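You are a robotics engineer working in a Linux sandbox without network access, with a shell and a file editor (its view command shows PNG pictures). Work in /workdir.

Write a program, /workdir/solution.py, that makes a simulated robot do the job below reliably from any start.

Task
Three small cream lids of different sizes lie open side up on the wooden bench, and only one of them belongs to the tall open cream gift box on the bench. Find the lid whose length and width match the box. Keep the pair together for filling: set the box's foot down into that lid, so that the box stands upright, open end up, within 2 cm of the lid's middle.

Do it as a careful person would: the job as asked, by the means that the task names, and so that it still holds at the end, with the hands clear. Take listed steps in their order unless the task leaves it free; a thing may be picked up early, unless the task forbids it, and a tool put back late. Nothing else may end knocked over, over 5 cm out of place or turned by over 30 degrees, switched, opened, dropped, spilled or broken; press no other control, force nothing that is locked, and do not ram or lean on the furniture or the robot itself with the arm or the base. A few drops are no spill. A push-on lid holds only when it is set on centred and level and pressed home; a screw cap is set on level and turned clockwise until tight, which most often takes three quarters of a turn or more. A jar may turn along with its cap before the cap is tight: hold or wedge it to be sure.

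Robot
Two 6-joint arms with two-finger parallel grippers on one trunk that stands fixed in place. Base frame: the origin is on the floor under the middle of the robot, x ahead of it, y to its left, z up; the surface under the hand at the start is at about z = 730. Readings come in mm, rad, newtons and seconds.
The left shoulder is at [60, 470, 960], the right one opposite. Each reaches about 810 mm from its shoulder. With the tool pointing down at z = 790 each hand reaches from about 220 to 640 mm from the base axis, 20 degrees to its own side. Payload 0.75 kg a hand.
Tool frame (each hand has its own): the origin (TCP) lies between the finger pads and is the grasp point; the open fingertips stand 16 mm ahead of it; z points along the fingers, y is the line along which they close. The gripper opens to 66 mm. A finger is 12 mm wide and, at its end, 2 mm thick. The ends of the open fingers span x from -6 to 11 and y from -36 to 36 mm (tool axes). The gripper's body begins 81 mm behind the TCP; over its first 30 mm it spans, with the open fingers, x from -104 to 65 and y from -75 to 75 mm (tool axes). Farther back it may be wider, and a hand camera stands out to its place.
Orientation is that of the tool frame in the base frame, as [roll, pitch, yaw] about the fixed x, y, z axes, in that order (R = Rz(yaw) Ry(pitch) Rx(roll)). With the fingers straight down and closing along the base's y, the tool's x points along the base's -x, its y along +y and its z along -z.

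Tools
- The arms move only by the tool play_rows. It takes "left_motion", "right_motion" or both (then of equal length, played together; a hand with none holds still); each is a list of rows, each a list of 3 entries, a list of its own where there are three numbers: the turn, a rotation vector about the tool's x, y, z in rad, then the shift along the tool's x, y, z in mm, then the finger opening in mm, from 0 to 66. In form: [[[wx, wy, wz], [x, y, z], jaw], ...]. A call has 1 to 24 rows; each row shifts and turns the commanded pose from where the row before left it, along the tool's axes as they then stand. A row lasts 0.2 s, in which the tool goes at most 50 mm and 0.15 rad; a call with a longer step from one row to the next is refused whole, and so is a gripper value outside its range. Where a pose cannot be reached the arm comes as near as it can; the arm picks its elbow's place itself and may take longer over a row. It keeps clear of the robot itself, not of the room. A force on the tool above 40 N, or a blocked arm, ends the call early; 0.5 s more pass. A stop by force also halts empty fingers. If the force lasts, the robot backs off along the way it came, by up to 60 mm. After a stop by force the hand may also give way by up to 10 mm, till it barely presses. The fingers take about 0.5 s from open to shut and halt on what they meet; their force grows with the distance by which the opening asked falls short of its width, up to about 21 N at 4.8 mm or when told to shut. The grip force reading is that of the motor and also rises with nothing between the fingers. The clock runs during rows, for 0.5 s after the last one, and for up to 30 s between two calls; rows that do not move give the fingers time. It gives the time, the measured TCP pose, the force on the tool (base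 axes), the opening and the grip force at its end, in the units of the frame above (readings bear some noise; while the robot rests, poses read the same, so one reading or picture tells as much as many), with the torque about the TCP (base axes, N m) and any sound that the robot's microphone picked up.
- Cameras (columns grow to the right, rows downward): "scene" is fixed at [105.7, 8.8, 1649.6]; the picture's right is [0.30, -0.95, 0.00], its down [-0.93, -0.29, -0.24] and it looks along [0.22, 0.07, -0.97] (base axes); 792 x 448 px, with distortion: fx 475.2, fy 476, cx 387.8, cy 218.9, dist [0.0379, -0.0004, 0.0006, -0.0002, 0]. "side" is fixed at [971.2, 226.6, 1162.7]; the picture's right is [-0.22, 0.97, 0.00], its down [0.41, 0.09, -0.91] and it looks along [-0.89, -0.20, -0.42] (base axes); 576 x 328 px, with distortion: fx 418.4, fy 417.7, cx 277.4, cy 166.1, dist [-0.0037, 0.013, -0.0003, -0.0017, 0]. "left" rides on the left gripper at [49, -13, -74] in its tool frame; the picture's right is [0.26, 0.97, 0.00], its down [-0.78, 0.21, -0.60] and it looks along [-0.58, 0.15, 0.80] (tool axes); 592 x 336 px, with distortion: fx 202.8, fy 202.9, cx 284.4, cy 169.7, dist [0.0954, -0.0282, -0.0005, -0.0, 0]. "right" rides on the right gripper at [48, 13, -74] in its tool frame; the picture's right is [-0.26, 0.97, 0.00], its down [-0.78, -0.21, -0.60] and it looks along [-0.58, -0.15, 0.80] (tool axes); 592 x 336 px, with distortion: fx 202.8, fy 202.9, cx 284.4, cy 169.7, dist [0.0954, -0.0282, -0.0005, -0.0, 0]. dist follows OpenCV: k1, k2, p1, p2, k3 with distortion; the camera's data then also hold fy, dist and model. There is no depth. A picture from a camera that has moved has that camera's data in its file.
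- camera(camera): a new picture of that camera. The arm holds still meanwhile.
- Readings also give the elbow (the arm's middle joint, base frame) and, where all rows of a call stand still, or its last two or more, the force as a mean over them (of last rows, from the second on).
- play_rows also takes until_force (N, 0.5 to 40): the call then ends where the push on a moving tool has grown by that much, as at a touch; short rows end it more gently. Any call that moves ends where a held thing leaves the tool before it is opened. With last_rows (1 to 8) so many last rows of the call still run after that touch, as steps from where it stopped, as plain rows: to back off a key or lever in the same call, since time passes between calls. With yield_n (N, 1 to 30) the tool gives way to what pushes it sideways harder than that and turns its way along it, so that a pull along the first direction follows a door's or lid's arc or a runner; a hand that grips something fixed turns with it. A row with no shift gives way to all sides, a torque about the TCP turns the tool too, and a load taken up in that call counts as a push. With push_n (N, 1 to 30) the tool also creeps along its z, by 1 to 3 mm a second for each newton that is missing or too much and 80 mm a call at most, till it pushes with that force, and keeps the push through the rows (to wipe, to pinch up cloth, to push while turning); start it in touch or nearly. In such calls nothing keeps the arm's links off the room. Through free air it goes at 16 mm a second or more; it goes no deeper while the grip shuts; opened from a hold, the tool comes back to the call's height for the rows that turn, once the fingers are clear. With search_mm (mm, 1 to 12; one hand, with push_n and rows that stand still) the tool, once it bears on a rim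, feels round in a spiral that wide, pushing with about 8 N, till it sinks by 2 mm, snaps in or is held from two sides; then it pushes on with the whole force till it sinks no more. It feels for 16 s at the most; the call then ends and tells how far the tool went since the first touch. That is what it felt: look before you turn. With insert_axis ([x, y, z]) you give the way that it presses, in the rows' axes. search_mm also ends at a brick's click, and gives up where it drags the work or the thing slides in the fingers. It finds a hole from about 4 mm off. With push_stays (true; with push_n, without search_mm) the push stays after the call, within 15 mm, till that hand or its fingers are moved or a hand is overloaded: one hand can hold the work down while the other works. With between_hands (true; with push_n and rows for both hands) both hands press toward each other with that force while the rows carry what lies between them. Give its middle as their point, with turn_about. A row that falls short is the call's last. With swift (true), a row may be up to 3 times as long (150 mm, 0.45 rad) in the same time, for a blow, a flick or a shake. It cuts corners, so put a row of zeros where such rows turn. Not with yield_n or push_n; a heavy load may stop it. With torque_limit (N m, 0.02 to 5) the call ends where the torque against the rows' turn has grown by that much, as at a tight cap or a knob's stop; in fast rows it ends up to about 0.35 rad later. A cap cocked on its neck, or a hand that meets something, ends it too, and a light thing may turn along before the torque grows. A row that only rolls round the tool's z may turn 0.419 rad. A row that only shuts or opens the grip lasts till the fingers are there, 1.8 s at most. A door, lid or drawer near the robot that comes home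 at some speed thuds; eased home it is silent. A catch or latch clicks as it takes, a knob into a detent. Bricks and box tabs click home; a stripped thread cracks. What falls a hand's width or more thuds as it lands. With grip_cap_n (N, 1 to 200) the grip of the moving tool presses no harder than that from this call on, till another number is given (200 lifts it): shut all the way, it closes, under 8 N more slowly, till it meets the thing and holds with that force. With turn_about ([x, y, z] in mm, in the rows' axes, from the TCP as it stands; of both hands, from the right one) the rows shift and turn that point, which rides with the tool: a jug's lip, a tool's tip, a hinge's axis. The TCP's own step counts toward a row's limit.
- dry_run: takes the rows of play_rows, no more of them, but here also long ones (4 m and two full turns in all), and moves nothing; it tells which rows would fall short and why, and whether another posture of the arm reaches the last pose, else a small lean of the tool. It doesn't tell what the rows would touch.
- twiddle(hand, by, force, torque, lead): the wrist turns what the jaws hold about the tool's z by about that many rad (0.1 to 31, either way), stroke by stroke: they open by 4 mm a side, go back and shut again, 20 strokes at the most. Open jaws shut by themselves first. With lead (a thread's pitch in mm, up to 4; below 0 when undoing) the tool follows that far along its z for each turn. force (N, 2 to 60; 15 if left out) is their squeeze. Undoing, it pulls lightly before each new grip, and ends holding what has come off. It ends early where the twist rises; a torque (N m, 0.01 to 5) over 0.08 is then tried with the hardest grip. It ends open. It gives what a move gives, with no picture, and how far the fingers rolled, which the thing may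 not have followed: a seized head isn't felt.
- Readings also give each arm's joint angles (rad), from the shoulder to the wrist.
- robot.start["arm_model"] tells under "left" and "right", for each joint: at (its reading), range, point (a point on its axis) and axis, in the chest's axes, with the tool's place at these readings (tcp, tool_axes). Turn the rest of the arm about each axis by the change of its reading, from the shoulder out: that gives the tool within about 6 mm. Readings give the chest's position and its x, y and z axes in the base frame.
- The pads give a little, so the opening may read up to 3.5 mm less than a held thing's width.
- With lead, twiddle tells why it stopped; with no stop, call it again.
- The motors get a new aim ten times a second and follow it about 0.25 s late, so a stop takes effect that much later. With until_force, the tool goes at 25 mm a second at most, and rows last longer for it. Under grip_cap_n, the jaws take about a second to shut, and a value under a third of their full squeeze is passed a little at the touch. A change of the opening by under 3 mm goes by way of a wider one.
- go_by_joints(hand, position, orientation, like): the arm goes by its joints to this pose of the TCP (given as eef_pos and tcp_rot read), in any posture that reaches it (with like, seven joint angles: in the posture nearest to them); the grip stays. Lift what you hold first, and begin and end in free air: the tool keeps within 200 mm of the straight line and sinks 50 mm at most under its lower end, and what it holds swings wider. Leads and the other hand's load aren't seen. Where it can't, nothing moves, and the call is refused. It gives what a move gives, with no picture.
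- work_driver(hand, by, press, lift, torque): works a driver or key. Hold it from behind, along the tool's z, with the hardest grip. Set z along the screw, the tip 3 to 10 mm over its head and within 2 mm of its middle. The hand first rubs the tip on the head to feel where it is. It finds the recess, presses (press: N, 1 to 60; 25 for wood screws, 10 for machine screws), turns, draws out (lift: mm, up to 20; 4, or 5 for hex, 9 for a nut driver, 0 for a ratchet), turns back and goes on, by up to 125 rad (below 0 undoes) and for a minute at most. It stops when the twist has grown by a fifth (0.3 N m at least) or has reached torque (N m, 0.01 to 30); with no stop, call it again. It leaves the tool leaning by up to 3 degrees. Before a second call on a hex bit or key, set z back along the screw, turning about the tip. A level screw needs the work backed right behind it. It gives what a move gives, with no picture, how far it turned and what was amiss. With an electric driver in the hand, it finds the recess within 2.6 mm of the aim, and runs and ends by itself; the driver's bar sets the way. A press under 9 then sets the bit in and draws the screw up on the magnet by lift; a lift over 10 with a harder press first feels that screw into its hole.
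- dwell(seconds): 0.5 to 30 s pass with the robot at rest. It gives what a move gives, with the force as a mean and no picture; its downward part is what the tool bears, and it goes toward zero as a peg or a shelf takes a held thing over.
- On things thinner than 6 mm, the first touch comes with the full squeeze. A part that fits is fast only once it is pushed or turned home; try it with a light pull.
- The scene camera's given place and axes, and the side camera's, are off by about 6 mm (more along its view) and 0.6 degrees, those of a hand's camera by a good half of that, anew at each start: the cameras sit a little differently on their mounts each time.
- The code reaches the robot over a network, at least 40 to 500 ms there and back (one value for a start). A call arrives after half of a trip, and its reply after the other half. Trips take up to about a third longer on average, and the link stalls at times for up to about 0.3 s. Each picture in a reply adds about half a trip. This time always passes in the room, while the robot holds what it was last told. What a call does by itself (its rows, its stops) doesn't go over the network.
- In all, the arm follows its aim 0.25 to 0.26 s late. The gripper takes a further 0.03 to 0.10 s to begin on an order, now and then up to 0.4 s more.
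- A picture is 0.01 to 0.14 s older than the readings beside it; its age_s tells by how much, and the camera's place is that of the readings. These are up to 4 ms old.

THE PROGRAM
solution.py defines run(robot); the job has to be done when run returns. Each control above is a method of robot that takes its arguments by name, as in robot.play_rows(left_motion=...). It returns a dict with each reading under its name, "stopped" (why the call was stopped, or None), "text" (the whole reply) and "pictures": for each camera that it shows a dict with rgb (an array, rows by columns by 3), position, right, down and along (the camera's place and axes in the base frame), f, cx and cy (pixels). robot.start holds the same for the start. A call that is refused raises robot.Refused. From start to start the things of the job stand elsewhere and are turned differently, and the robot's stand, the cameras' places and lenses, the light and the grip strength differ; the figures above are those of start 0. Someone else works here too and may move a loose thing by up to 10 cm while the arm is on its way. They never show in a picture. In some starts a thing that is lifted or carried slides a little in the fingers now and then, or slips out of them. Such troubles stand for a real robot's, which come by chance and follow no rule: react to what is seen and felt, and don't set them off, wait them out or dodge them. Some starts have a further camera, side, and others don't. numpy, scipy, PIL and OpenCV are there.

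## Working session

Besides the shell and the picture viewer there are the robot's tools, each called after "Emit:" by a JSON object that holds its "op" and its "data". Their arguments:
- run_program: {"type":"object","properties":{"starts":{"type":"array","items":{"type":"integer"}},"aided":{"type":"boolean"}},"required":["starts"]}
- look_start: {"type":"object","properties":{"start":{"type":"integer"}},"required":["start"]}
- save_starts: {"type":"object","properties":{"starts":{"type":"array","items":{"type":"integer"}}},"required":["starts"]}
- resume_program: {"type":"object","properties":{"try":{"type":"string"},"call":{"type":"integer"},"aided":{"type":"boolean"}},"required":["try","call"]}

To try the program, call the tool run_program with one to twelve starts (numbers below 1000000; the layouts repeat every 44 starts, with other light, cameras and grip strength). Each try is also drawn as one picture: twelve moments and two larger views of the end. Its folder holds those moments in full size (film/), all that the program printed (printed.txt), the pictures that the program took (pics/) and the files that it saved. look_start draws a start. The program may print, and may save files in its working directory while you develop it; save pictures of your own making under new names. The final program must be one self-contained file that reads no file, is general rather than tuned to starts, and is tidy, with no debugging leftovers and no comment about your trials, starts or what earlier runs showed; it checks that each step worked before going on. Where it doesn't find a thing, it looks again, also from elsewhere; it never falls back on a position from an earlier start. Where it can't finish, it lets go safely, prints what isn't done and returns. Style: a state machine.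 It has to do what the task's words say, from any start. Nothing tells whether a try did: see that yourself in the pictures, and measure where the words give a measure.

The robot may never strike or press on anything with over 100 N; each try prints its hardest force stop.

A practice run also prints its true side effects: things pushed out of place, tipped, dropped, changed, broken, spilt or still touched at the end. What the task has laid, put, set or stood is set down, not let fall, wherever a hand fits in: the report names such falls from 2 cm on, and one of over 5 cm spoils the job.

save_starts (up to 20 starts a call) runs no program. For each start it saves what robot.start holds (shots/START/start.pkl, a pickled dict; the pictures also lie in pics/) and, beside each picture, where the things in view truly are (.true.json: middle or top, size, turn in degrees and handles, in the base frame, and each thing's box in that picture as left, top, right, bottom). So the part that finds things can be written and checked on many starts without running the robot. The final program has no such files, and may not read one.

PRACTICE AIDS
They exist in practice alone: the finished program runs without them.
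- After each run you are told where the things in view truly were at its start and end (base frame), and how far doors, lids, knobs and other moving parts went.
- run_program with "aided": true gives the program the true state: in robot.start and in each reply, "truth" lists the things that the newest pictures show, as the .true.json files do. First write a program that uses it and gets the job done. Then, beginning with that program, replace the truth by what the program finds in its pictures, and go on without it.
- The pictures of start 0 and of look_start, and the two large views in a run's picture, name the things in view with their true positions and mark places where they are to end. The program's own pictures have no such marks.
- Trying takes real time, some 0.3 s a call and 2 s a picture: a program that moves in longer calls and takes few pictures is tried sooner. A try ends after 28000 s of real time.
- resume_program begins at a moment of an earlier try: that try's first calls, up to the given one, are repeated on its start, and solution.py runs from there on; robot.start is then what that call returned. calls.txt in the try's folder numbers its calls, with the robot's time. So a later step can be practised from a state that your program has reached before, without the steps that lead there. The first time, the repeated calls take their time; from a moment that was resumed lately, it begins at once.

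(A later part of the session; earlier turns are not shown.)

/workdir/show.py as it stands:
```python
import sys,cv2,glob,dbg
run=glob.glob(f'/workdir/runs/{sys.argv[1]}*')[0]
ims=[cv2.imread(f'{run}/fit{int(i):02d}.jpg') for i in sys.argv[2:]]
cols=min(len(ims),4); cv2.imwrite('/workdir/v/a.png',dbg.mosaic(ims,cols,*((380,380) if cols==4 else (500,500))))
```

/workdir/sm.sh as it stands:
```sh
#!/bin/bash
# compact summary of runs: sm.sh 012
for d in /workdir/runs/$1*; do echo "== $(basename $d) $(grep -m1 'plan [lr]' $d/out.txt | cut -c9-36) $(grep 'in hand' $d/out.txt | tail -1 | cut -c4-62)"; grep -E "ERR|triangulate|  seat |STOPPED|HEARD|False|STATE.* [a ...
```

Emit:
{"op": "run_program", "data": {"starts": [15,17,18,19,20,21,22,23], "aided": true}}

```text
start 15: the program ran to its end; ended at 107 s after 48 calls; force stops 0; side effects: none; picture: runs/017_start15/film.png
truly, at the start (base frame, mm): wide gift box middle [373.0, 66.0, 786.0], turned -45.0 degrees; wide gift box lid middle [519.0, -71.0, 741.0], turned 57.0 degrees; slim gift box lid middle [285.0, 200.0, 741.0], turned -45.0 degrees; front right blank near short wall middle [418.0, 198.0, 731.0], turned to 0.0 degrees (shut 0.0, open 90.0); maroon gift box lid middle [398.0, -97.0, 736.0], turned -45.0 degrees; box blank middle [467.0, 240.0, 731.0], turned -49.0 degrees; front left blank near short wall middle [303.0, 312.0, 731.0], turned to 0.0 degrees (shut 0.0, open 90.0); front right blank left long wall middle [427.0, 286.0, 731.0], turned to 0.0 degrees (shut 0.0, open 90.0); front right blank right long wall middle [506.0, 195.0, 731.0], turned to 0.0 degrees (shut 0.0, open 90.0); front left blank right long wall middle [391.0, 320.0, 731.0], turned to 0.0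 degrees (shut 0.0, open 90.0); box blank middle [346.0, 361.0, 731.0], turned -42.0 degrees; front right blank far short wall middle [516.0, 283.0, 731.0], turned to 0.0 degrees (shut 0.0, open 90.0); taped tray middle [569.0, 124.0, 739.0], turned -41.0 degrees; front left blank left long wall middle [302.0, 401.0, 731.0], turned to 0.0 degrees (shut 0.0, open 90.0); front left blank far short wall middle [390.0, 409.0, 731.0], turned to 0.0 degrees (shut 0.0, open 90.0); rear right blank near short wall middle [553.0, 331.0, 731.0], turned to 0.0 degrees (shut 0.0, open 90.0)
truly, at the end (base frame, mm): wide gift box middle [508.0, -76.0, 788.0], turned -123.0 degrees; wide gift box lid middle [508.0, -76.0, 741.0], turned 56.0 degrees; batch card middle [198.0, 467.0, 731.0], turned -45.0 degrees; bone folder middle [293.0, 555.0, 733.0], turned -37.0 degrees; front left blank left long wall middle [302.0, 401.0, 731.0], turned to 0.0 degrees (shut 0.0, open 90.0); front left blank far short wall middle [390.0, 409.0, 731.0], turned to 0.0 degrees (shut 0.0, open 90.0); box blank middle [346.0, 361.0, 731.0], turned -42.0 degrees; front left blank near short wall middle [303.0, 312.0, 731.0], turned to 0.0 degrees (shut 0.0, open 90.0); top bench blank near short wall middle [458.0, 469.0, 735.0], turned to -0.0 degrees (shut 0.0, open 90.0); middle bench blank near short wall middle [456.0, 470.0, 733.0], turned to 0.0 degrees (shut 0.0, open 90.0); bottom bench blank near short wall middle [457.0, 469.0, 731.0], turned to 0.0 degrees (shut 0.0, open 90.0); ink pad middle [134.0, 615.0, 738.0], turned -45.0 degrees; front left blank right long wall middle [391.0, 320.0, 731.0], turned to 0.0 degrees (shut 0.0, open 90.0); banded bundle of 20 blanks middle [410.0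, 651.0, 750.0], turned -43.0 degrees; top bench blank left long wall middle [458.0, 557.0, 735.0], turned to -0.0 degrees (shut 0.0, open 90.0); box blank middle [502.0, 516.0, 735.0], turned -43.0 degrees
truly, parts that move: front right blank near short wall turns from 0 (shut) to 90 (open) degrees: 0 at the start, 0 to 0 on the way, 0 at the end; front left blank near short wall turns from 0 (shut) to 90 (open) degrees: 0 at the start, 0 to 0 on the way, 0 at the end; front right blank left long wall turns from 0 (shut) to 90 (open) degrees: 0 at the start, 0 to 0 on the way, 0 at the end; front right blank right long wall turns from 0 (shut) to 90 (open) degrees: 0 at the start, 0 to 0 on the way, 0 at the end; front left blank right long wall turns from 0 (shut) to 90 (open) degrees: 0 at the start, 0 to 0 on the way, 0 at the end; front right blank far short wall turns from 0 (shut) to 90 (open) degrees: 0 at the start, 0 to 0 on the way, 0 at the end; front left blank left long wall turns from 0 (shut) to 90 (open) degrees: 0 at the start, 0 to 0 on the way, 0 at the end; front left blank far short wall turns from 0 (shut) to 90 (open) degrees: 0 at the start, 0 to 0 on the way, 0 at the end
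Done: the box stands in its lid.
survey plan approach pick carry tilt measure enter seat release verify

start 17: the program ran to its end; ended at 117 s after 63 calls; force stops 0; side effects: none; picture: runs/017_start17/film.png
truly, at the start (base frame, mm): wide gift box middle [453.0, -1.0, 786.0], turned -45.0 degrees; wide gift box lid middle [539.0, -151.0, 741.0], turned -153.0 degrees; slim gift box lid middle [285.0, 200.0, 741.0], turned -45.0 degrees; front right blank near short wall middle [417.0, 198.0, 731.0], turned to 0.0 degrees (shut 0.0, open 90.0); maroon gift box lid middle [398.0, -97.0, 736.0], turned -45.0 degrees; front right blank right long wall middle [506.0, 195.0, 731.0], turned to 0.0 degrees (shut 0.0, open 90.0); box blank middle [467.0, 241.0, 731.0], turned -49.0 degrees; taped tray middle [569.0, 124.0, 739.0], turned -41.0 degrees; front right blank left long wall middle [427.0, 286.0, 731.0], turned to 0.0 degrees (shut 0.0, open 90.0); front left blank near short wall middle [303.0, 312.0, 731.0], turned to 0.0 degrees (shut 0.0, open 90.0); front left blank right long wall middle [391.0, 321.0, 731.0], turned to 0.0 degrees (shut 0.0, open 90.0); front right blank far short wall middle [516.0, 283.0, 731.0], turned to 0.0 degrees (shut 0.0, open 90.0); box blank middle [346.0, 361.0, 731.0], turned -42.0 degrees; maroon box lid middle [672.0, 21.0, 738.0], turned -48.0 degrees; rear right blank near short wall middle [553.0, 331.0, 731.0], turned to 0.0 degrees (shut 0.0, open 90.0); front left blank left long wall middle [302.0, 401.0, 731.0], turned to 0.0 degrees (shut 0.0, open 90.0)
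truly, at the end (base frame, mm): wide gift box middle [537.0, -169.0, 788.0], turned -154.0 degrees; wide gift box lid middle [536.0, -168.0, 741.0], turned -154.0 degrees; batch card middle [198.0, 467.0, 731.0], turned -45.0 degrees; front left blank left long wall middle [302.0, 401.0, 731.0], turned to 0.0 degrees (shut 0.0, open 90.0); box blank middle [346.0, 361.0, 731.0], turned -42.0 degrees; front left blank near short wall middle [303.0, 312.0, 731.0], turned to 0.0 degrees (shut 0.0, open 90.0); front left blank right long wall middle [391.0, 321.0, 731.0], turned to 0.0 degrees (shut 0.0, open 90.0); front right blank left long wall middle [427.0, 286.0, 731.0], turned to 0.0 degrees (shut 0.0, open 90.0); slim gift box lid middle [285.0, 200.0, 741.0], turned -45.0 degrees; box blank middle [467.0, 241.0, 731.0], turned -49.0 degrees; front right blank far short wall middle [516.0, 283.0, 731.0], turned to 0.0 degrees (shut 0.0, open 90.0); front right blank near short wall middle [417.0, 198.0, 731.0], turned to 0.0 degrees (shut 0.0, open 90.0); rear right blank near short wall middle [553.0, 331.0, 731.0], turned to 0.0 degrees (shut 0.0, open 90.0)
truly, parts that move: front right blank near short wall turns from 0 (shut) to 90 (open) degrees: 0 at the start, 0 to 0 on the way, 0 at the end; front right blank right long wall turns from 0 (shut) to 90 (open) degrees: 0 at the start, 0 to 0 on the way, 0 at the end; front right blank left long wall turns from 0 (shut) to 90 (open) degrees: 0 at the start, 0 to 0 on the way, 0 at the end; front left blank near short wall turns from 0 (shut) to 90 (open) degrees: 0 at the start, 0 to 0 on the way, 0 at the end; front left blank right long wall turns from 0 (shut) to 90 (open) degrees: 0 at the start,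 0 to 0 on the way, 0 at the end; front right blank far short wall turns from 0 (shut) to 90 (open) degrees: 0 at the start, 0 to 0 on the way, 0 at the end; rear right blank near short wall turns from 0 (shut) to 90 (open) degrees: 0 at the start, 0 to 0 on the way, 0 at the end; front left blank left long wall turns from 0 (shut) to 90 (open) degrees: 0 at the start, 0 to 0 on the way, 0 at the end
Done: the box stands in its lid.
survey plan approach pick carry tilt measure enter seat release verify

start 18: the program ran to its end; ended at 134 s after 57 calls; force stops 0; side effects: none; picture: runs/017_start18/film.png
truly, at the start (base frame, mm): wide gift box middle [401.0, 97.0, 786.0], turned -45.0 degrees; wide gift box lid middle [525.0, -74.0, 741.0], turned -93.0 degrees; front right blank near short wall middle [418.0, 198.0, 731.0], turned to 0.0 degrees (shut 0.0, open 90.0); slim gift box lid middle [285.0, 200.0, 741.0], turned -45.0 degrees; front right blank right long wall middle [506.0, 195.0, 731.0], turned to 0.0 degrees (shut 0.0, open 90.0); box blank middle [467.0, 240.0, 731.0], turned -49.0 degrees; front right blank left long wall middle [427.0, 286.0, 731.0], turned to 0.0 degrees (shut 0.0, open 90.0); taped tray middle [569.0, 124.0, 739.0], turned -41.0 degrees; front left blank right long wall middle [391.0, 320.0, 731.0], turned to 0.0 degrees (shut 0.0, open 90.0); front right blank far short wall middle [516.0, 283.0, 731.0], turned to 0.0 degrees (shut 0.0, open 90.0); front left blank near short wall middle [303.0, 312.0, 731.0], turned to 0.0 degrees (shut 0.0, open 90.0); maroon gift box lid middle [398.0, -97.0, 736.0], turned -45.0 degrees; box blank middle [346.0, 361.0, 731.0], turned -42.0 degrees; rear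 right blank near short wall middle [553.0, 331.0, 731.0], turned to 0.0 degrees (shut 0.0, open 90.0); front left blank far short wall middle [390.0, 409.0, 731.0], turned to 0.0 degrees (shut 0.0, open 90.0); front left blank left long wall middle [302.0, 401.0, 731.0], turned to 0.0 degrees (shut 0.0, open 90.0)
truly, at the end (base frame, mm): wide gift box middle [510.0, -53.0, 788.0], turned -94.0 degrees; wide gift box lid middle [510.0, -52.0, 741.0], turned -95.0 degrees; front left blank left long wall middle [302.0, 401.0, 731.0], turned to 0.0 degrees (shut 0.0, open 90.0); batch card middle [198.0, 467.0, 731.0], turned -45.0 degrees; bone folder middle [293.0, 555.0, 733.0], turned -37.0 degrees; box blank middle [346.0, 361.0, 731.0], turned -42.0 degrees; front left blank far short wall middle [390.0, 409.0, 731.0], turned to 0.0 degrees (shut 0.0, open 90.0); front left blank near short wall middle [303.0, 312.0, 731.0], turned to 0.0 degrees (shut 0.0, open 90.0); top bench blank near short wall middle [458.0, 469.0, 735.0], turned to -0.0 degrees (shut 0.0, open 90.0); middle bench blank near short wall middle [456.0, 470.0, 733.0], turned to 0.0 degrees (shut 0.0, open 90.0); front left blank right long wall middle [391.0, 320.0, 731.0], turned to 0.0 degrees (shut 0.0, open 90.0); ink pad middle [134.0, 615.0, 738.0], turned -45.0 degrees; top bench blank left long wall middle [458.0, 557.0, 735.0], turned to -0.0 degrees (shut 0.0, open 90.0); banded bundle of 20 blanks middle [410.0, 651.0, 750.0], turned -43.0 degrees; box blank middle [502.0, 516.0, 735.0], turned -43.0 degrees; front right blank left long wall middle [427.0, 286.0, 731.0], turned to 0.0 degrees (shut 0.0, open 90.0)
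truly, parts that move: front right blank near short wall turns from 0 (shut) to 90 (open) degrees: 0 at the start, 0 to 0 on the way, 0 at the end; front right blank right long wall turns from 0 (shut) to 90 (open) degrees: 0 at the start, 0 to 0 on the way, 0 at the end; front right blank left long wall turns from 0 (shut) to 90 (open) degrees: 0 at the start, 0 to 0 on the way, 0 at the end; front left blank right long wall turns from 0 (shut) to 90 (open) degrees: 0 at the start, 0 to 0 on the way, 0 at the end; front right blank far short wall turns from 0 (shut) to 90 (open) degrees: 0 at the start, 0 to 0 on the way, 0 at the end; front left blank near short wall turns from 0 (shut) to 90 (open) degrees: 0 at the start, 0 to 0 on the way, 0 at the end; rear right blank near short wall turns from 0 (shut) to 90 (open) degrees: 0 at the start, 0 to 0 on the way, 0 at the end; front left blank far short wall turns from 0 (shut) to 90 (open) degrees: 0 at the start, 0 to 0 on the way, 0 at the end
Done: the box stands in its lid.
survey plan approach pick carry tilt measure enter seat release verify

start 19: the program ran to its end; ended at 374 s after 163 calls; force stops 0; side effects: none; picture: runs/017_start19/film.png
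truly, at the start (base frame, mm): wide gift box middle [332.0, 69.0, 786.0], turned -45.0 degrees; wide gift box lid middle [534.0, -80.0, 741.0], turned -165.0 degrees; maroon gift box lid middle [398.0, -97.0, 736.0], turned -45.0 degrees; slim gift box lid middle [285.0, 200.0, 741.0], turned -45.0 degrees; front right blank near short wall middle [418.0, 198.0, 731.0], turned to 0.0 degrees (shut 0.0, open 90.0); front left blank near short wall middle [303.0, 312.0, 731.0], turned to 0.0 degrees (shut 0.0, open 90.0); box blank middle [467.0, 240.0, 731.0], turned -49.0 degrees; front right blank left long wall middle [427.0, 286.0, 731.0], turned to 0.0 degrees (shut 0.0, open 90.0); front right blank right long wall middle [506.0, 195.0, 731.0], turned to 0.0 degrees (shut 0.0, open 90.0); front left blank right long wall middle [391.0, 320.0, 731.0], turned to 0.0 degrees (shut 0.0, open 90.0); box blank middle [346.0, 361.0, 731.0], turned -42.0 degrees; taped tray middle [569.0, 124.0, 739.0], turned -41.0 degrees; front right blank far short wall middle [516.0, 283.0, 731.0], turned to 0.0 degrees (shut 0.0, open 90.0); front left blank left long wall middle [302.0, 401.0, 731.0], turned to 0.0 degrees (shut 0.0, open 90.0)
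truly, at the end (base frame, mm): wide gift box middle [512.0, -97.0, 788.0], turned 16.0 degrees; wide gift box lid middle [512.0, -98.0, 741.0], turned -164.0 degrees; front left blank left long wall middle [302.0, 401.0, 731.0], turned to 0.0 degrees (shut 0.0, open 90.0); batch card middle [198.0, 467.0, 731.0], turned -45.0 degrees; bone folder middle [293.0, 555.0, 733.0], turned -37.0 degrees; box blank middle [346.0, 361.0, 731.0], turned -42.0 degrees; front left blank far short wall middle [390.0, 409.0, 731.0], turned to 0.0 degrees (shut 0.0, open 90.0); front left blank near short wall middle [303.0, 312.0, 731.0], turned to 0.0 degrees (shut 0.0, open 90.0); top bench blank near short wall middle [458.0, 469.0, 735.0], turned to -0.0 degrees (shut 0.0, open 90.0); middle bench blank near short wall middle [456.0, 470.0, 733.0], turned to 0.0 degrees (shut 0.0, open 90.0); front left blank right long wall middle [391.0, 320.0, 731.0], turned to 0.0 degrees (shut 0.0, open 90.0); ink pad middle [134.0, 615.0, 738.0], turned -45.0 degrees; top bench blank left long wall middle [458.0, 557.0, 735.0], turned to -0.0 degrees (shut 0.0, open 90.0); banded bundle of 20 blanks middle [410.0, 651.0, 750.0], turned -43.0 degrees; box blank middle [502.0, 516.0, 735.0], turned -43.0 degrees; front right blank left long wall middle [427.0, 286.0, 731.0], turned to 0.0 degrees (shut 0.0, open 90.0)
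truly, parts that move: front right blank near short wall turns from 0 (shut) to 90 (open) degrees: 0 at the start, 0 to 0 on the way, 0 at the end; front left blank near short wall turns from 0 (shut) to 90 (open) degrees: 0 at the start, 0 to 0 on the way, 0 at the end; front right blank left long wall turns from 0 (shut) to 90 (open) degrees: 0 at the start, 0 to 0 on the way, 0 at the end; front right blank right long wall turns from 0 (shut) to 90 (open) degrees: 0 at the start, 0 to 0 on the way, 0 at the end; front left blank right long wall turns from 0 (shut) to 90 (open) degrees: 0 at the start, 0 to 0 on the way, 0 at the end; front right blank far short wall turns from 0 (shut) to 90 (open) degrees: 0 at the start, 0 to 0 on the way, 0 at the end; front left blank left long wall turns from 0 (shut) to 90 (open) degrees: 0 at the start, 0 to 0 on the way, 0 at the end; front left blank far short wall turns from 0 (shut) to 90 (open) degrees: 0 at the start, 0 to 0 on the way, 0 at the end
Done: the box stands in its lid.
survey plan approach pick carry recover survey plan approach pick carry tilt measure enter seat release survey approach pick carry tilt measure enter seat lift_out tilt measure enter seat release verify

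start 20: the program ran to its end; ended at 99 s after 50 calls; force stops 0; side effects: none; picture: runs/017_start20/film.png
truly, at the start (base frame, mm): wide gift box middle [355.0, 113.0, 786.0], turned -45.0 degrees; wide gift box lid middle [443.0, -101.0, 741.0], turned -88.0 degrees; front right blank near short wall middle [382.0, 162.0, 731.0], turned to 0.0 degrees (shut 0.0, open 90.0); box blank middle [431.0, 205.0, 731.0], turned -49.0 degrees; front right blank right long wall middle [471.0, 160.0, 731.0], turned to 0.0 degrees (shut 0.0, open 90.0); front right blank left long wall middle [392.0, 250.0, 731.0], turned to 0.0 degrees (shut 0.0, open 90.0); maroon gift box lid middle [362.0, -133.0, 736.0], turned -45.0 degrees; slim gift box lid middle [249.0, 164.0, 741.0], turned -45.0 degrees; front left blank right long wall middle [356.0, 285.0, 731.0], turned to 0.0 degrees (shut 0.0, open 90.0); front right blank far short wall middle [480.0, 248.0, 731.0], turned to 0.0 degrees (shut 0.0, open 90.0); taped tray middle [534.0, 88.0, 739.0], turned -41.0 degrees; front left blank near short wall middle [268.0, 277.0, 731.0], turned to 0.0 degrees (shut 0.0, open 90.0); box blank middle [311.0, 325.0, 731.0], turned -42.0 degrees; rear right blank near short wall middle [518.0, 296.0, 731.0], turned to 0.0 degrees (shut 0.0, open 90.0); front left blank far short wall middle [355.0, 374.0, 731.0], turned to 0.0 degrees (shut 0.0, open 90.0); front left blank left long wall middle [266.0, 365.0, 731.0], turned to 0.0 degrees (shut 0.0, open 90.0)
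truly, at the end (base frame, mm): wide gift box middle [438.0, -110.0, 788.0], turned -88.0 degrees; wide gift box lid middle [439.0, -110.0, 741.0], turned -88.0 degrees; front left blank far short wall middle [355.0, 374.0, 731.0], turned to 0.0 degrees (shut 0.0, open 90.0); banded bundle of 20 blanks middle [375.0, 615.0, 750.0], turned -43.0 degrees; top bench blank near short wall middle [422.0, 433.0, 735.0], turned to -0.0 degrees (shut 0.0, open 90.0); middle bench blank near short wall middle [421.0, 435.0, 733.0], turned to 0.0 degrees (shut 0.0, open 90.0); top bench blank left long wall middle [423.0, 522.0, 735.0], turned to -0.0 degrees (shut 0.0, open 90.0); box blank middle [311.0, 325.0, 731.0], turned -42.0 degrees; bottom bench blank near short wall middle [421.0, 434.0, 731.0], turned to 0.0 degrees (shut 0.0, open 90.0); box blank middle [467.0, 481.0, 735.0], turned -43.0 degrees; front left blank near short wall middle [268.0, 277.0, 731.0], turned to 0.0 degrees (shut 0.0, open 90.0); front left blank right long wall middle [356.0, 285.0, 731.0], turned to 0.0 degrees (shut 0.0, open 90.0); top bench blank right long wall middle [511.0, 440.0, 735.0], turned to -0.0 degrees (shut 0.0, open 90.0); top bench blank far short wall middle [511.0, 528.0, 735.0], turned to -0.0 degrees (shut 0.0, open 90.0); front right blank left long wall middle [392.0, 250.0, 731.0], turned to 0.0 degrees (shut 0.0, open 90.0); rear right blank left long wall middle [512.0, 384.0, 731.0], turned to 0.0 degrees (shut 0.0, open 90.0)
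truly, parts that move: front right blank near short wall turns from 0 (shut) to 90 (open) degrees: 0 at the start, 0 to 0 on the way, 0 at the end; front right blank right long wall turns from 0 (shut) to 90 (open) degrees: 0 at the start, 0 to 0 on the way, 0 at the end; front right blank left long wall turns from 0 (shut) to 90 (open) degrees: 0 at the start, 0 to 0 on the way, 0 at the end; front left blank right long wall turns from 0 (shut) to 90 (open) degrees: 0 at the start, 0 to 0 on the way, 0 at the end; front right blank far short wall turns from 0 (shut) to 90 (open) degrees: 0 at the start, 0 to 0 on the way, 0 at the end; front left blank near short wall turns from 0 (shut) to 90 (open) degrees: 0 at the start, 0 to 0 on the way, 0 at the end; rear right blank near short wall turns from 0 (shut) to 90 (open) degrees: 0 at the start, 0 to 0 on the way, 0 at the end; front left blank far short wall turns from 0 (shut) to 90 (open) degrees: 0 at the start, 0 to 0 on the way, 0 at the end
Done: the box stands in its lid.
survey plan approach pick carry tilt measure enter seat release verify

start 21: the program ran to its end; ended at 115 s after 54 calls; force stops 0; side effects: none; picture: runs/017_start21/film.png
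truly, at the start (base frame, mm): wide gift box middle [342.0, 40.0, 786.0], turned -45.0 degrees; wide gift box lid middle [579.0, -189.0, 741.0], turned 83.0 degrees; slim gift box lid middle [285.0, 129.0, 741.0], turned -45.0 degrees; front right blank near short wall middle [418.0, 127.0, 731.0], turned to 0.0 degrees (shut 0.0, open 90.0); box blank middle [467.0, 170.0, 731.0], turned -49.0 degrees; front right blank right long wall middle [506.0, 124.0, 731.0], turned to 0.0 degrees (shut 0.0, open 90.0); front right blank left long wall middle [427.0, 215.0, 731.0], turned to 0.0 degrees (shut 0.0, open 90.0); front left blank near short wall middle [303.0, 242.0, 731.0], turned to 0.0 degrees (shut 0.0, open 90.0); front left blank right long wall middle [391.0, 250.0, 731.0], turned to 0.0 degrees (shut 0.0, open 90.0); taped tray middle [569.0, 53.0, 739.0], turned -41.0 degrees; maroon gift box lid middle [398.0, -168.0, 736.0], turned -45.0 degrees; front right blank far short wall middle [516.0, 212.0, 731.0], turned to 0.0 degrees (shut 0.0, open 90.0); box blank middle [346.0, 290.0, 731.0], turned -42.0 degrees; front left blank left long wall middle [302.0, 330.0, 731.0], turned to 0.0 degrees (shut 0.0, open 90.0); front left blank far short wall middle [390.0, 338.0, 731.0], turned to 0.0 degrees (shut 0.0, open 90.0); rear right blank near short wall middle [553.0, 261.0, 731.0], turned to 0.0 degrees (shut 0.0, open 90.0)
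truly, at the end (base frame, mm): wide gift box middle [570.0, -175.0, 788.0], turned -98.0 degrees; wide gift box lid middle [570.0, -176.0, 741.0], turned 82.0 degrees; bone folder middle [293.0, 485.0, 733.0], turned -37.0 degrees; batch card middle [198.0, 396.0, 731.0], turned -45.0 degrees; banded bundle of 20 blanks middle [410.0, 580.0, 750.0], turned -43.0 degrees; front left blank left long wall middle [302.0, 330.0, 731.0], turned to 0.0 degrees (shut 0.0, open 90.0); ink pad middle [134.0, 544.0, 738.0], turned -45.0 degrees; front left blank far short wall middle [390.0, 338.0, 731.0], turned to 0.0 degrees (shut 0.0, open 90.0); top bench blank left long wall middle [458.0, 486.0, 735.0], turned to -0.0 degrees (shut 0.0, open 90.0); top bench blank near short wall middle [458.0, 398.0, 735.0], turned to -0.0 degrees (shut 0.0, open 90.0); box blank middle [346.0, 290.0, 731.0], turned -42.0 degrees; rubber stamp middle [85.0, 636.0, 769.0], turned -45.0 degrees; box blank middle [502.0, 445.0, 735.0], turned -43.0 degrees; front left blank near short wall middle [303.0, 242.0, 731.0], turned to 0.0 degrees (shut 0.0, open 90.0); stay tape reel middle [255.0, 721.0, 739.0], turned -45.0 degrees; front left blank right long wall middle [391.0, 250.0, 731.0], turned to 0.0 degrees (shut 0.0, open 90.0)
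truly, parts that move: front right blank near short wall turns from 0 (shut) to 90 (open) degrees: 0 at the start, 0 to 0 on the way, 0 at the end; front right blank right long wall turns from 0 (shut) to 90 (open) degrees: 0 at the start, 0 to 0 on the way, 0 at the end; front right blank left long wall turns from 0 (shut) to 90 (open) degrees: 0 at the start, 0 to 0 on the way, 0 at the end; front left blank near short wall turns from 0 (shut) to 90 (open) degrees: 0 at the start, 0 to 0 on the way, 0 at the end; front left blank right long wall turns from 0 (shut) to 90 (open) degrees: 0 at the start, 0 to 0 on the way, 0 at the end; front right blank far short wall turns from 0 (shut) to 90 (open) degrees: 0 at the start, 0 to 0 on the way, 0 at the end; front left blank left long wall turns from 0 (shut) to 90 (open) degrees: 0 at the start, 0 to 0 on the way, 0 at the end; front left blank far short wall turns from 0 (shut) to 90 (open) degrees: 0 at the start, 0 to 0 on the way, 0 at the end
Done: the box stands in its lid.
survey plan approach pick carry tilt measure enter seat release verify

start 22: the program ran to its end; ended at 127 s after 54 calls; force stops 0; side effects: none; picture: runs/017_start22/film.png
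truly, at the start (base frame, mm): wide gift box middle [300.0, 21.0, 786.0], turned -45.0 degrees; wide gift box lid middle [573.0, -7.0, 741.0], turned 35.0 degrees; maroon gift box lid middle [433.0, -62.0, 736.0], turned -45.0 degrees; slim gift box lid middle [320.0, 235.0, 741.0], turned -45.0 degrees; front right blank near short wall middle [453.0, 233.0, 731.0], turned to 0.0 degrees (shut 0.0, open 90.0); front left blank near short wall middle [338.0, 348.0, 731.0], turned to 0.0 degrees (shut 0.0, open 90.0); box blank middle [502.0, 276.0, 731.0], turned -49.0 degrees; front right blank left long wall middle [462.0, 321.0, 731.0], turned to 0.0 degrees (shut 0.0, open 90.0); front left blank right long wall middle [426.0, 356.0, 731.0], turned to 0.0 degrees (shut 0.0, open 90.0); front right blank right long wall middle [541.0, 231.0, 731.0], turned to 0.0 degrees (shut 0.0, open 90.0); box blank middle [382.0, 396.0, 731.0], turned -42.0 degrees; taped tray middle [605.0, 159.0, 739.0], turned -41.0 degrees; front right blank far short wall middle [551.0, 319.0, 731.0], turned to 0.0 degrees (shut 0.0, open 90.0); front left blank left long wall middle [337.0, 436.0, 731.0], turned to 0.0 degrees (shut 0.0, open 90.0); front left blank far short wall middle [425.0, 445.0, 731.0], turned to 0.0 degrees (shut 0.0, open 90.0)
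truly, at the end (base frame, mm): wide gift box middle [574.0, -25.0, 788.0], turned -146.0 degrees; wide gift box lid middle [574.0, -24.0, 741.0], turned 34.0 degrees; batch card middle [233.0, 502.0, 731.0], turned -45.0 degrees; front left blank left long wall middle [337.0, 436.0, 731.0], turned to 0.0 degrees (shut 0.0, open 90.0); box blank middle [382.0, 396.0, 731.0], turned -42.0 degrees; bone folder middle [328.0, 591.0, 733.0], turned -37.0 degrees; front left blank near short wall middle [338.0, 348.0, 731.0], turned to 0.0 degrees (shut 0.0, open 90.0); front left blank far short wall middle [425.0, 445.0, 731.0], turned to 0.0 degrees (shut 0.0, open 90.0); front left blank right long wall middle [426.0, 356.0, 731.0], turned to 0.0 degrees (shut 0.0, open 90.0); top bench blank near short wall middle [493.0, 504.0, 735.0], turned to -0.0 degrees (shut 0.0, open 90.0); middle bench blank near short wall middle [491.0, 506.0, 733.0], turned to 0.0 degrees (shut 0.0, open 90.0); bottom bench blank near short wall middle [492.0, 505.0, 731.0], turned to 0.0 degrees (shut 0.0, open 90.0); slim gift box lid middle [320.0, 235.0, 741.0], turned -45.0 degrees; front right blank left long wall middle [462.0, 321.0, 731.0], turned to 0.0 degrees (shut 0.0, open 90.0); top bench blank left long wall middle [493.0, 593.0, 735.0], turned to -0.0 degrees (shut 0.0, open 90.0); banded bundle of 20 blanks middle [445.0, 686.0, 750.0], turned -43.0 degrees
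truly, parts that move: front right blank near short wall turns from 0 (shut) to 90 (open) degrees: 0 at the start, 0 to 0 on the way, 0 at the end; front left blank near short wall turns from 0 (shut) to 90 (open) degrees: 0 at the start, 0 to 0 on the way, 0 at the end; front right blank left long wall turns from 0 (shut) to 90 (open) degrees: 0 at the start, 0 to 0 on the way, 0 at the end; front left blank right long wall turns from 0 (shut) to 90 (open) degrees: 0 at the start, 0 to 0 on the way, 0 at the end; front right blank right long wall turns from 0 (shut) to 90 (open) degrees: 0 at the start, 0 to 0 on the way, 0 at the end; front right blank far short wall turns from 0 (shut) to 90 (open) degrees: 0 at the start, 0 to 0 on the way, 0 at the end; front left blank left long wall turns from 0 (shut) to 90 (open) degrees: 0 at the start, 0 to 0 on the way, 0 at the end; front left blank far short wall turns from 0 (shut) to 90 (open) degrees: 0 at the start, 0 to 0 on the way, 0 at the end
Done: the box stands in its lid.
survey plan approach pick carry tilt measure enter seat release verify

start 23: the program ran to its end; ended at 122 s after 56 calls; force stops 2, the hardest at 40 N; side effects: none; picture: runs/017_start23/film.png
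truly, at the start (base frame, mm): wide gift box middle [419.0, 16.0, 786.0], turned -45.0 degrees; wide gift box lid middle [590.0, -33.0, 741.0], turned -36.0 degrees; slim gift box lid middle [391.0, 164.0, 741.0], turned -45.0 degrees; front left blank near short wall middle [409.0, 277.0, 731.0], turned to 0.0 degrees (shut 0.0, open 90.0); front left blank right long wall middle [497.0, 285.0, 731.0], turned to 0.0 degrees (shut 0.0, open 90.0); box blank middle [453.0, 325.0, 731.0], turned -42.0 degrees; front right blank near short wall middle [524.0, 162.0, 731.0], turned to 0.0 degrees (shut 0.0, open 90.0); front right blank left long wall middle [533.0, 250.0, 731.0], turned to 0.0 degrees (shut 0.0, open 90.0); front left blank left long wall middle [408.0, 365.0, 731.0], turned to 0.0 degrees (shut 0.0, open 90.0); box blank middle [573.0, 205.0, 731.0], turned -49.0 degrees; front left blank far short wall middle [496.0, 374.0, 731.0], turned to 0.0 degrees (shut 0.0, open 90.0); front right blank right long wall middle [612.0, 160.0, 731.0], turned to 0.0 degrees (shut 0.0, open 90.0); front right blank far short wall middle [622.0, 248.0, 731.0], turned to 0.0 degrees (shut 0.0, open 90.0); batch card middle [304.0, 431.0, 731.0], turned -45.0 degrees; maroon gift box lid middle [504.0, -133.0, 736.0], turned -45.0 degrees; rear right blank near short wall middle [659.0, 296.0, 731.0], turned to 0.0 degrees (shut 0.0, open 90.0)
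truly, at the end (base frame, mm): wide gift box middle [576.0, -38.0, 788.0], turned -36.0 degrees; wide gift box lid middle [576.0, -38.0, 741.0], turned -36.0 degrees; batch card middle [304.0, 431.0, 731.0], turned -45.0 degrees; ink pad middle [240.0, 580.0, 738.0], turned -45.0 degrees; bone folder middle [399.0, 520.0, 733.0], turned -37.0 degrees; front left blank left long wall middle [408.0, 365.0, 731.0], turned to 0.0 degrees (shut 0.0, open 90.0); rubber stamp middle [191.0, 672.0, 769.0], turned -45.0 degrees; box blank middle [453.0, 325.0, 731.0], turned -42.0 degrees; front left blank near short wall middle [409.0, 277.0, 731.0], turned to 0.0 degrees (shut 0.0, open 90.0); front left blank far short wall middle [496.0, 374.0, 731.0], turned to 0.0 degrees (shut 0.0, open 90.0); banded bundle of 20 blanks middle [516.0, 615.0, 750.0], turned -43.0 degrees; stay tape reel middle [361.0, 757.0, 739.0], turned -45.0 degrees; top bench blank near short wall middle [564.0, 433.0, 735.0], turned to -0.0 degrees (shut 0.0, open 90.0); middle bench blank near short wall middle [562.0, 435.0, 733.0], turned to 0.0 degrees (shut 0.0, open 90.0); top bench blank left long wall middle [564.0, 522.0, 735.0], turned to -0.0 degrees (shut 0.0, open 90.0); front left blank right long wall middle [497.0, 285.0, 731.0], turned to 0.0 degrees (shut 0.0, open 90.0)
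truly, parts that move: front left blank near short wall turns from 0 (shut) to 90 (open) degrees: 0 at the start, 0 to 0 on the way, 0 at the end; front left blank right long wall turns from 0 (shut) to 90 (open) degrees: 0 at the start, 0 to 0 on the way, 0 at the end; front right blank near short wall turns from 0 (shut) to 90 (open) degrees: 0 at the start, 0 to 0 on the way, 0 at the end; front right blank left long wall turns from 0 (shut) to 90 (open) degrees: 0 at the start, 0 to 0 on the way, 0 at the end; front left blank left long wall turns from 0 (shut) to 90 (open) degrees: 0 at the start, 0 to 0 on the way, 0 at the end; front left blank far short wall turns from 0 (shut) to 90 (open) degrees: 0 at the start, 0 to 0 on the way, 0 at the end; front right blank right long wall turns from 0 (shut) to 90 (open) degrees: 0 at the start, 0 to 0 on the way, 0 at the end; front right blank far short wall turns from 0 (shut) to 90 (open) degrees: 0 at the start, 0 to 0 on the way, 0 at the end
Done: the box stands in its lid.
survey plan approach pick carry tilt measure enter seat release verify
```

```bash
cd /workdir && ./sm.sh 017; grep -vE "fit#.* sup (0\.[7-9]|1)" runs/017_start19/out.txt | cut -c1-170 | head -90
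```

```text
== 017_start15 right width 2.0 lean 20 [-43 in hand True [-0.   6.9  8.1] [-1.9  0.7  0.1] width 0.7
measure enter inset [6.6 9. ] depth -35.5 rpy [-19.1 -12.4 0.9] ERR [ 0.2 -0.6 1.2] m0.2/39
seat release inset [-7.6 -8.7] depth 17.5 rpy [-0.2 -0.2 0. ] 
== 017_start17 right width 2.0 lean 20 [-43 in hand True [ 0.5  0.5 -0.3] [ 0.9 -1.2  0.6] width 0.9
measure enter inset [10.7 16.5] depth -27.5 rpy [ 21.9 -12.3 0.4] ERR [ 0.5 -0.2 0.2] m0.3/49
seat release inset [ -9.7 -12.7] depth 20.7 rpy [-1.6 0.2 -0.6] 
== 017_start18 right width 2.0 lean 30 [-43 in hand True [-0.1 -2.9 -0.5] [ 1.  -0.4  1.7] width 1.6
measure enter inset [24.6 10.1] depth -14.0 rpy [-19.9 11.5 1. ] ERR [ 0.6 -2.1 -0.7] m6.2/42 m0.7/39
seat release inset [-11.7 -9.6] depth 22.7 rpy [-0. 0.3 -0.9] 
== 017_start19 right width 44.0 lean 40 [ 0 in hand True [7.2 7.1 4.3] [ 1.6 -0.7 -0.9] width 1.0
STOPPED play_rows stopped in row 10 (right hand): the held thing left the tool; the commanded pose is now the
TE recover the right arm stopped: stopped in row 10 (right hand): the held thing left the tool; the commanded
measure enter inset [29.8 -2.2] depth -30.0 rpy [ 17.2 -12.8 -2.5] ERR [ 0.7 -0.6 -0.2] m0.1/61
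seat release inset [-7.6 -9.5] depth 16.4 rpy [ 0.8 -0.7 -0.3] 
TE survey the box did not stay upright in the lid
measure enter inset [10.8 -0.3] depth -27.3 rpy [ 18.4 -11.2 -0.1] ERR [-1.4 -1.4 -0.6] m0.3/42
seat lift_out inset [0.4 0. ] depth 3.3 rpy [ 1.8 -2.2 -0.4] 
TE lift_out the box did not go down into the lid
measure enter inset [14.5 14.9] depth -21.5 rpy [18.3 -6.9 -1.4] ERR [ 4.4 -2.1 -2.1] m1.7/30
seat release inset [ -9.2 -11.4] depth 16.5 rpy [-0.4 0.8 -0.2] 
== 017_start20 right width 2.0 lean 25 [-43 in hand True [ 0.6 -1.5 -0.1] [-1.4 -0.2  1.6] width 0.9
measure enter inset [13.2 1.3] depth -26.1 rpy [-17.2 -10.9 2.9] ERR [-0.1 -0.7 -0.1] m0.2/50
seat release inset [-7.1 -9.8] depth 21.2 rpy [ 0.5 -0.1 0.4] 
== 017_start21 right width 44.0 lean 20 [ 0 in hand True [ 0.2  0.  13.6] [-0.3  0.3 -0.1] width 42.6
measure enter inset [12.6 13.5] depth -26.6 rpy [-18.4 11.3 0.3] ERR [ 1.9 -2.1 -2.3] m0.7/53
seat release inset [-11.5 -9.1] depth 20.4 rpy [ 0.2 -0.5 0.1] 
== 017_start22 right width 44.0 lean 30 [-2 in hand True [ 1.4 -0.6 -2.9] [ 0.4  0.4 -0.5] width 42.7
measure enter inset [ 7.1 14.6] depth -20.7 rpy [ 19.2 -10.4 -0.2] ERR [ 0.1 -0.4 0.3] m0.5/57
seat release inset [ -8.9 -11.8] depth 19.9 rpy [ 0.2 -0.4 -0.2] 
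== 017_start23 right width 2.0 lean 30 [-43 in hand True [-0.3  3.7  7.6] [-2.6 -0.2 -0.1] width 1.1
STOPPED play_rows stopped in row 3 (right hand): the force on the tool passed its limit at 40 N (the readings
STOPPED play_rows stopped in row 4 (right hand): the force on the tool passed its limit at 40 N (the readings
measure enter inset [10.3 16. ] depth -32.5 rpy [ 19.7 -10.6 -1.3] ERR [-0.9 1.7 0.2] m3.2/16
seat release inset [-7.7 -7.5] depth 22.0 rpy [ 0.5 -0.2 -0.6] 
   cameras ['scene', 'right', 'left', 'side']
STATE survey call 0 
   truth@3 box [332  69 786] -45 t0 f0; box lid [534 -80 741] -165 t0 f0;
STATE plan call 3 
   plan right width 44.0 lean 40 [ 0.  0. 93.] box [330.4  69.3] 135 lid [532.6 -77.2] 15
STATE approach call 3 
   sight True off grasp [-29.4  -2.2  88.6] err [ 0.8 -1.  10.5] [ 3.8  0.4 -2.3]
   sight True off grasp [-18.7  -1.4  52.2] err [ 0.2 -0.4 11.1] [ 3.6  0.6 -2.1]
   sight True off grasp [-13.3  -0.8  36. ] err [ 0.8 -0.3 11.1] [ 3.6  0.4 -2.3]
   fit#3 box sup 0.68 n 51 d [-0.9 -1.3 -0.3] [-0.6 -0.2  1.8]
   sight True off grasp [ 0.5 -1.9  0.1] err [ 2.   0.1 11.4] [ 4.2  0.5 -4.1]
STATE pick call 15 
   truth@20 box [325  79 810] -43 t11 f16; box lid [534 -80 741] -165 t0 f0;
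   fit#4 box sup 0.64 n 46 d [-15.4  25.3  29.4] [-14.5 -19.2   2.5]
   in hand True [ 5.5  0.9 20.4] [-13.2  19.3  -7.3] width 42.6
STATE carry call 21 
   STOPPED call 22 play_rows stopped in row 10 (right hand): the held thing left the tool; the commanded pose is now the measured one
STATE recover call 24 the right arm stopped: stopped in row 10 (right hand): the held thing left the tool; the commanded pose is now the measured one
STATE survey call 24 
   truth@30 box [315  92 786] -42 t0 f0; box lid [534 -80 741] -165 t0 f0;
STATE plan call 30 
   plan right width 2.0 lean 25 [-43.5   6.5 102. ] box [313.9  92.9] -43 lid [532.6 -77.2] 15
STATE approach call 30 
   sight True off grasp [-14.1 -21.7  73.6] err [-13.2   5.    9.4] [ 3.4  1.8 -0.5]
   sight True off grasp [ 3.5 -6.  39. ] err [-7.9  6.3  4. ] [ 3.3  1.8 -0.4]
   sight True off grasp [-0.5 -5.6 30.2] err [-8.   6.5  3.7] [ 3.3  1.8 -0.5]
   sight True off grasp [-0.6  0.5 -1.3] err [-7.9  6.1  3.5] [ 3.4  1.8 -0.6]
STATE pick call 45 
   truth@51 box [315  92 840] -42 t0 f53; box lid [534 -80 741] -165 t0 f0;
   in hand True [-0.2  1.1  4.3] [0.2 0.2 0.1] width 0.8
STATE carry call 52 
   truth@54 box [543 -81 839] 14 t3 f50; box lid [534 -80 741] -165 t0 f0;
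   in hand True [6.  4.9 5.6] [-1.9  0.5  0.2] width 0.8
STATE tilt call 55 
STATE measure call 57 
   truth@60 box [553 -96 853] 13 t21 f54; box lid [534 -80 741] -165 t0 f0;
   in hand True [6.  4.9 5.6] [-1.9  0.5  0.2] width 0.8
   truth@62 box [553 -97 853] 13 t21 f54; box lid [534 -80 741] -165 t0 f0;
   sight [-27.7 -77.5 -56.7] eye dist 241
   truth@65 box [553 -97 851] 13 t21 f52; box lid [534 -80 741] -165 t0 f0;
   in hand True [6.  4.9 5.6] [-1.9  0.5  0.2] width 0.8
   sight [ 71.1 -56.9 -41.3] eye dist 292
   triangulate miss 0.1 angle 61
   measure enter call 67 inset [29.8 -2.2] depth -30.0 rpy [ 17.2 -12.8  -2.5] ERR [ 0.7 -0.6 -0.2]
STATE enter call 67 
   lead_to True call 68 inset [10.2  8.1] depth -9.6 rpy [ 18.7 -11.    0.1] 
   truth@69 box [534 -92 828] 15 t21 f30; box lid [534 -80 741] -165 t0 f0;
   in hand True [6.  4.9 5.6] [-1.9  0.5  0.2] width 0.8
   lead_to True call 71 inset [10.6  9.3] depth 7.4 rpy [ 18.9 -11.2  -0.1] 
STATE seat call 71 
   truth@75 box [523 -88 789] 16 t1 f2; box lid [523 -88 741] -164 t0 f0;
   in hand True [6.  4.9 5.6] [-1.9  0.5  0.2] width 1.0
   seat release call 76 inset [-7.6 -9.5] depth 16.4 rpy [ 0.8 -0.7 -0.3] 
STATE release call 76 
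   truth@79 box [523 -87 788] 16 t0 f2; box lid [523 -88 741] -164 t0 f0;
   fit#19 box sup 0.57 n 51 d [15.  12.7 -5.4] [ 3.1 -4.4 -4.6]
STATE survey call 79 the box did not stay upright in the lid
STATE approach call 84 
   sight True off grasp [-11.9 -15.4  60. ] err [0.4 4.3 4.4] [ 3.7 -1.  -2.7]
   sight True off grasp [  0.  -10.2  46.2] err [0.3 3.9 4.8] [ 3.6 -0.9 -2.6]
   sight True off grasp [ 0.8 -6.2 30.5] err [0.7 4.2 4.6] [ 3.6 -0.9 -2.8]
   sight True off grasp [ 0.7 -0.3 -1.4] err [1.4 4.5 3.8] [ 3.5 -1.  -3. ]
STATE pick call 97 
   truth@102 box [520 -86 841] 17 t0 f54; box lid [522 -86 741] -164 t0 f0;
   in hand True [0.2 1.  0.3] [0.1 0.  0.4] width 1.0
STATE carry call 103 
   truth@105 box [521 -85 841] 17 t0 f55; box lid [522 -86 741] -164 t0 f0;
   in hand True [0.2 1.  0.3] [0.1 0.  0.4] width 1.0
STATE tilt call 106 
STATE measure call 108 
   truth@111 box [ 526 -104  850] 16 t21 f53; box lid [522 -86 741] -164 t0 f0;
   in hand True [0.2 1.  0.3] [0.1 0.  0.4] width 1.0
   truth@113 box [ 526 -104  850] 15 t21 f52; box lid [522 -86 741] -164 t0 f0;
   sight [ 67.3 -60.6 -42.5] eye dist 258
   truth@116 box [ 526 -105  848] 15 t21 f50; box lid [522 -86 741] -164 t0 f0;
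   in hand True [0.2 1.  0.3] [0.1 0.  0.4] width 1.0
   truth@118 box [ 526 -105  848] 15 t20 f50; box lid [522 -86 741] -164 t0 f0;
   sight [  1.  -86.3 -50.6] eye dist 386
   triangulate miss 0.3 angle 42
   measure enter call 118 inset [10.8 -0.3] depth -27.3 rpy [ 18.4 -11.2  -0.1] ERR [-1.4 -1.4 -0.6]
STATE enter call 118 
   lead_to True call 119 inset [10.4  8.4] depth -9.6 rpy [ 19.  -11.   -0.1] 
   truth@120 box [525 -96 822] 15 t20 f25; box lid [522 -86 741] -164 t0 f0;
   in hand True [6.7 6.9 5.3] [ 0.7  0.7 -0.7] width 1.0
   lead_to True call 122 inset [12.3 10.3] depth 6.2 rpy [ 19.1 -11.3  -0.3] 
STATE seat call 122 
   truth@126 box [521 -78 806] 15 t2 f19; box lid [522 -83 751] -165 t28 f0;
   fit#33 box sup 0.65 n 47 d [-0.1  0.9 -0.4] [-0.4  0.   0. ]
   in hand True [6.7 6.9 5.3] [ 0.7  0.7 -0.7] width 1.0
   seat lift_out call 127 inset [0.4 0. ] depth 3.3 rpy [ 1.8 -2.2 -0.4] 
```

View /workdir/runs/017_start19/film.png

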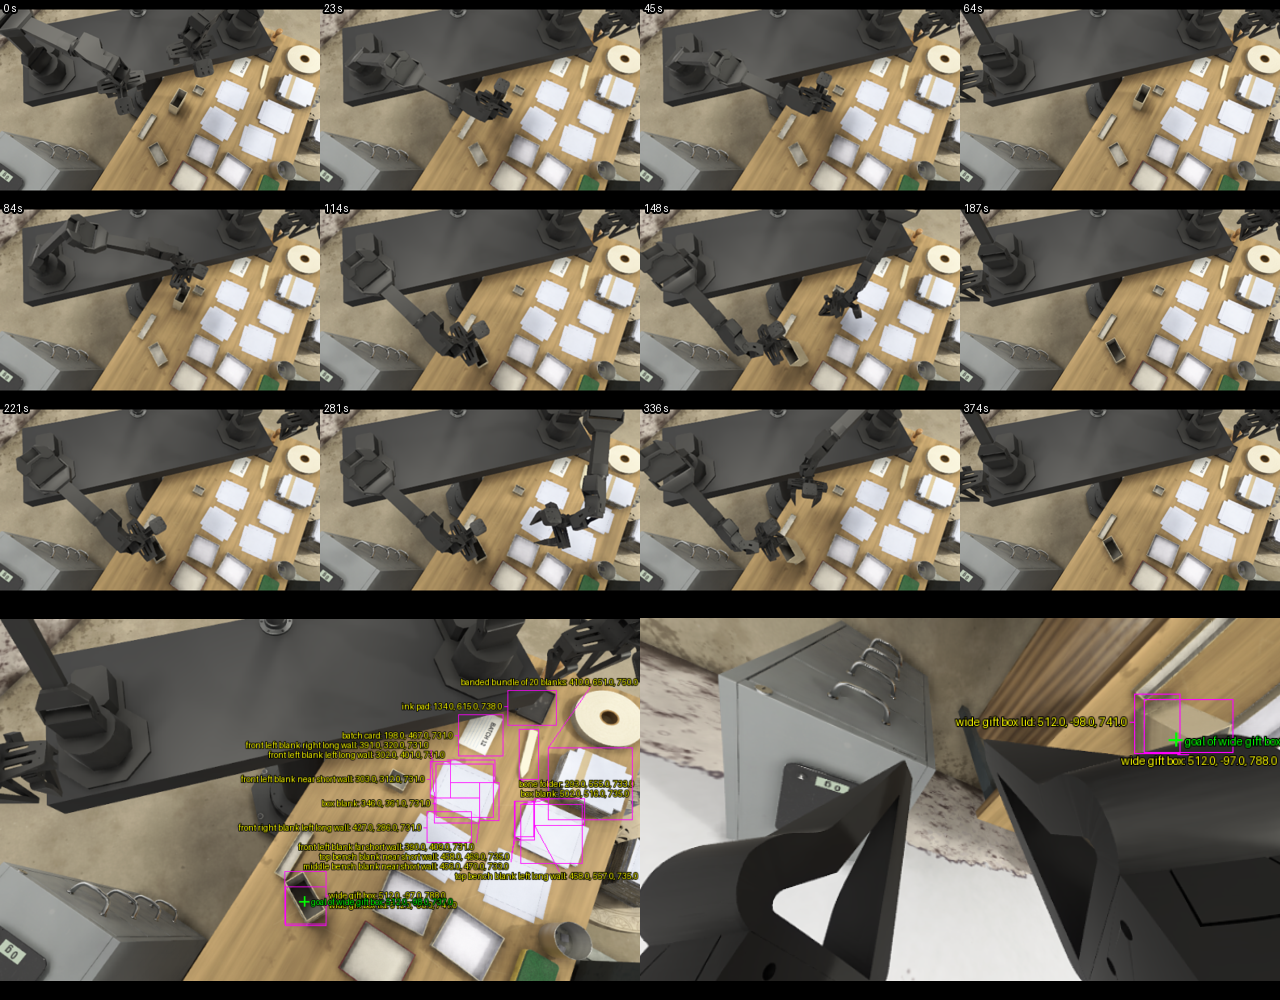

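```bash
cd /workdir && grep -E "fit#(3|4|9|10|11|19|24|25|26|29|32|33) " runs/017_start19/out.txt; python3 show.py 017_start19 3 4 9 10 19 29 32 33
```

```text
   fit#3 box sup 0.68 n 51 d [-0.9 -1.3 -0.3] [-0.6 -0.2  1.8]
   fit#4 box sup 0.64 n 46 d [-15.4  25.3  29.4] [-14.5 -19.2   2.5]
   fit#9 box sup 0.90 n 70 d [ 0.7  0.5 -0.4] [-0.3  0.  -0.2]
   fit#10 box sup 0.81 n 61 d [0.6 5.7 1.4] [ 0.3 -2.1 -0. ]
   fit#11 box sup 0.80 n 58 d [ 0.3  0.8 -0.4] [-0.4  0.1 -0.1]
   fit#19 box sup 0.57 n 51 d [15.  12.7 -5.4] [ 3.1 -4.4 -4.6]
   fit#24 box sup 0.79 n 66 d [ 0.4  0.  -0. ] [-0.5  0.1 -0.5]
   fit#25 box sup 0.80 n 65 d [ 0.4  0.1 -0. ] [-0.5  0.1 -0.6]
   fit#26 box sup 0.81 n 65 d [ 0.4  0.1 -0. ] [-0.4  0.  -0.5]
   fit#29 box sup 0.84 n 67 d [ 0.5  0.2 -0.1] [-0.5  0.  -0.6]
   fit#32 box sup 0.74 n 54 d [7.7 5.2 1.4] [ 0.1  0.6 -1.3]
   fit#33 box sup 0.65 n 47 d [-0.1  0.9 -0.4] [-0.4  0.   0. ]
```

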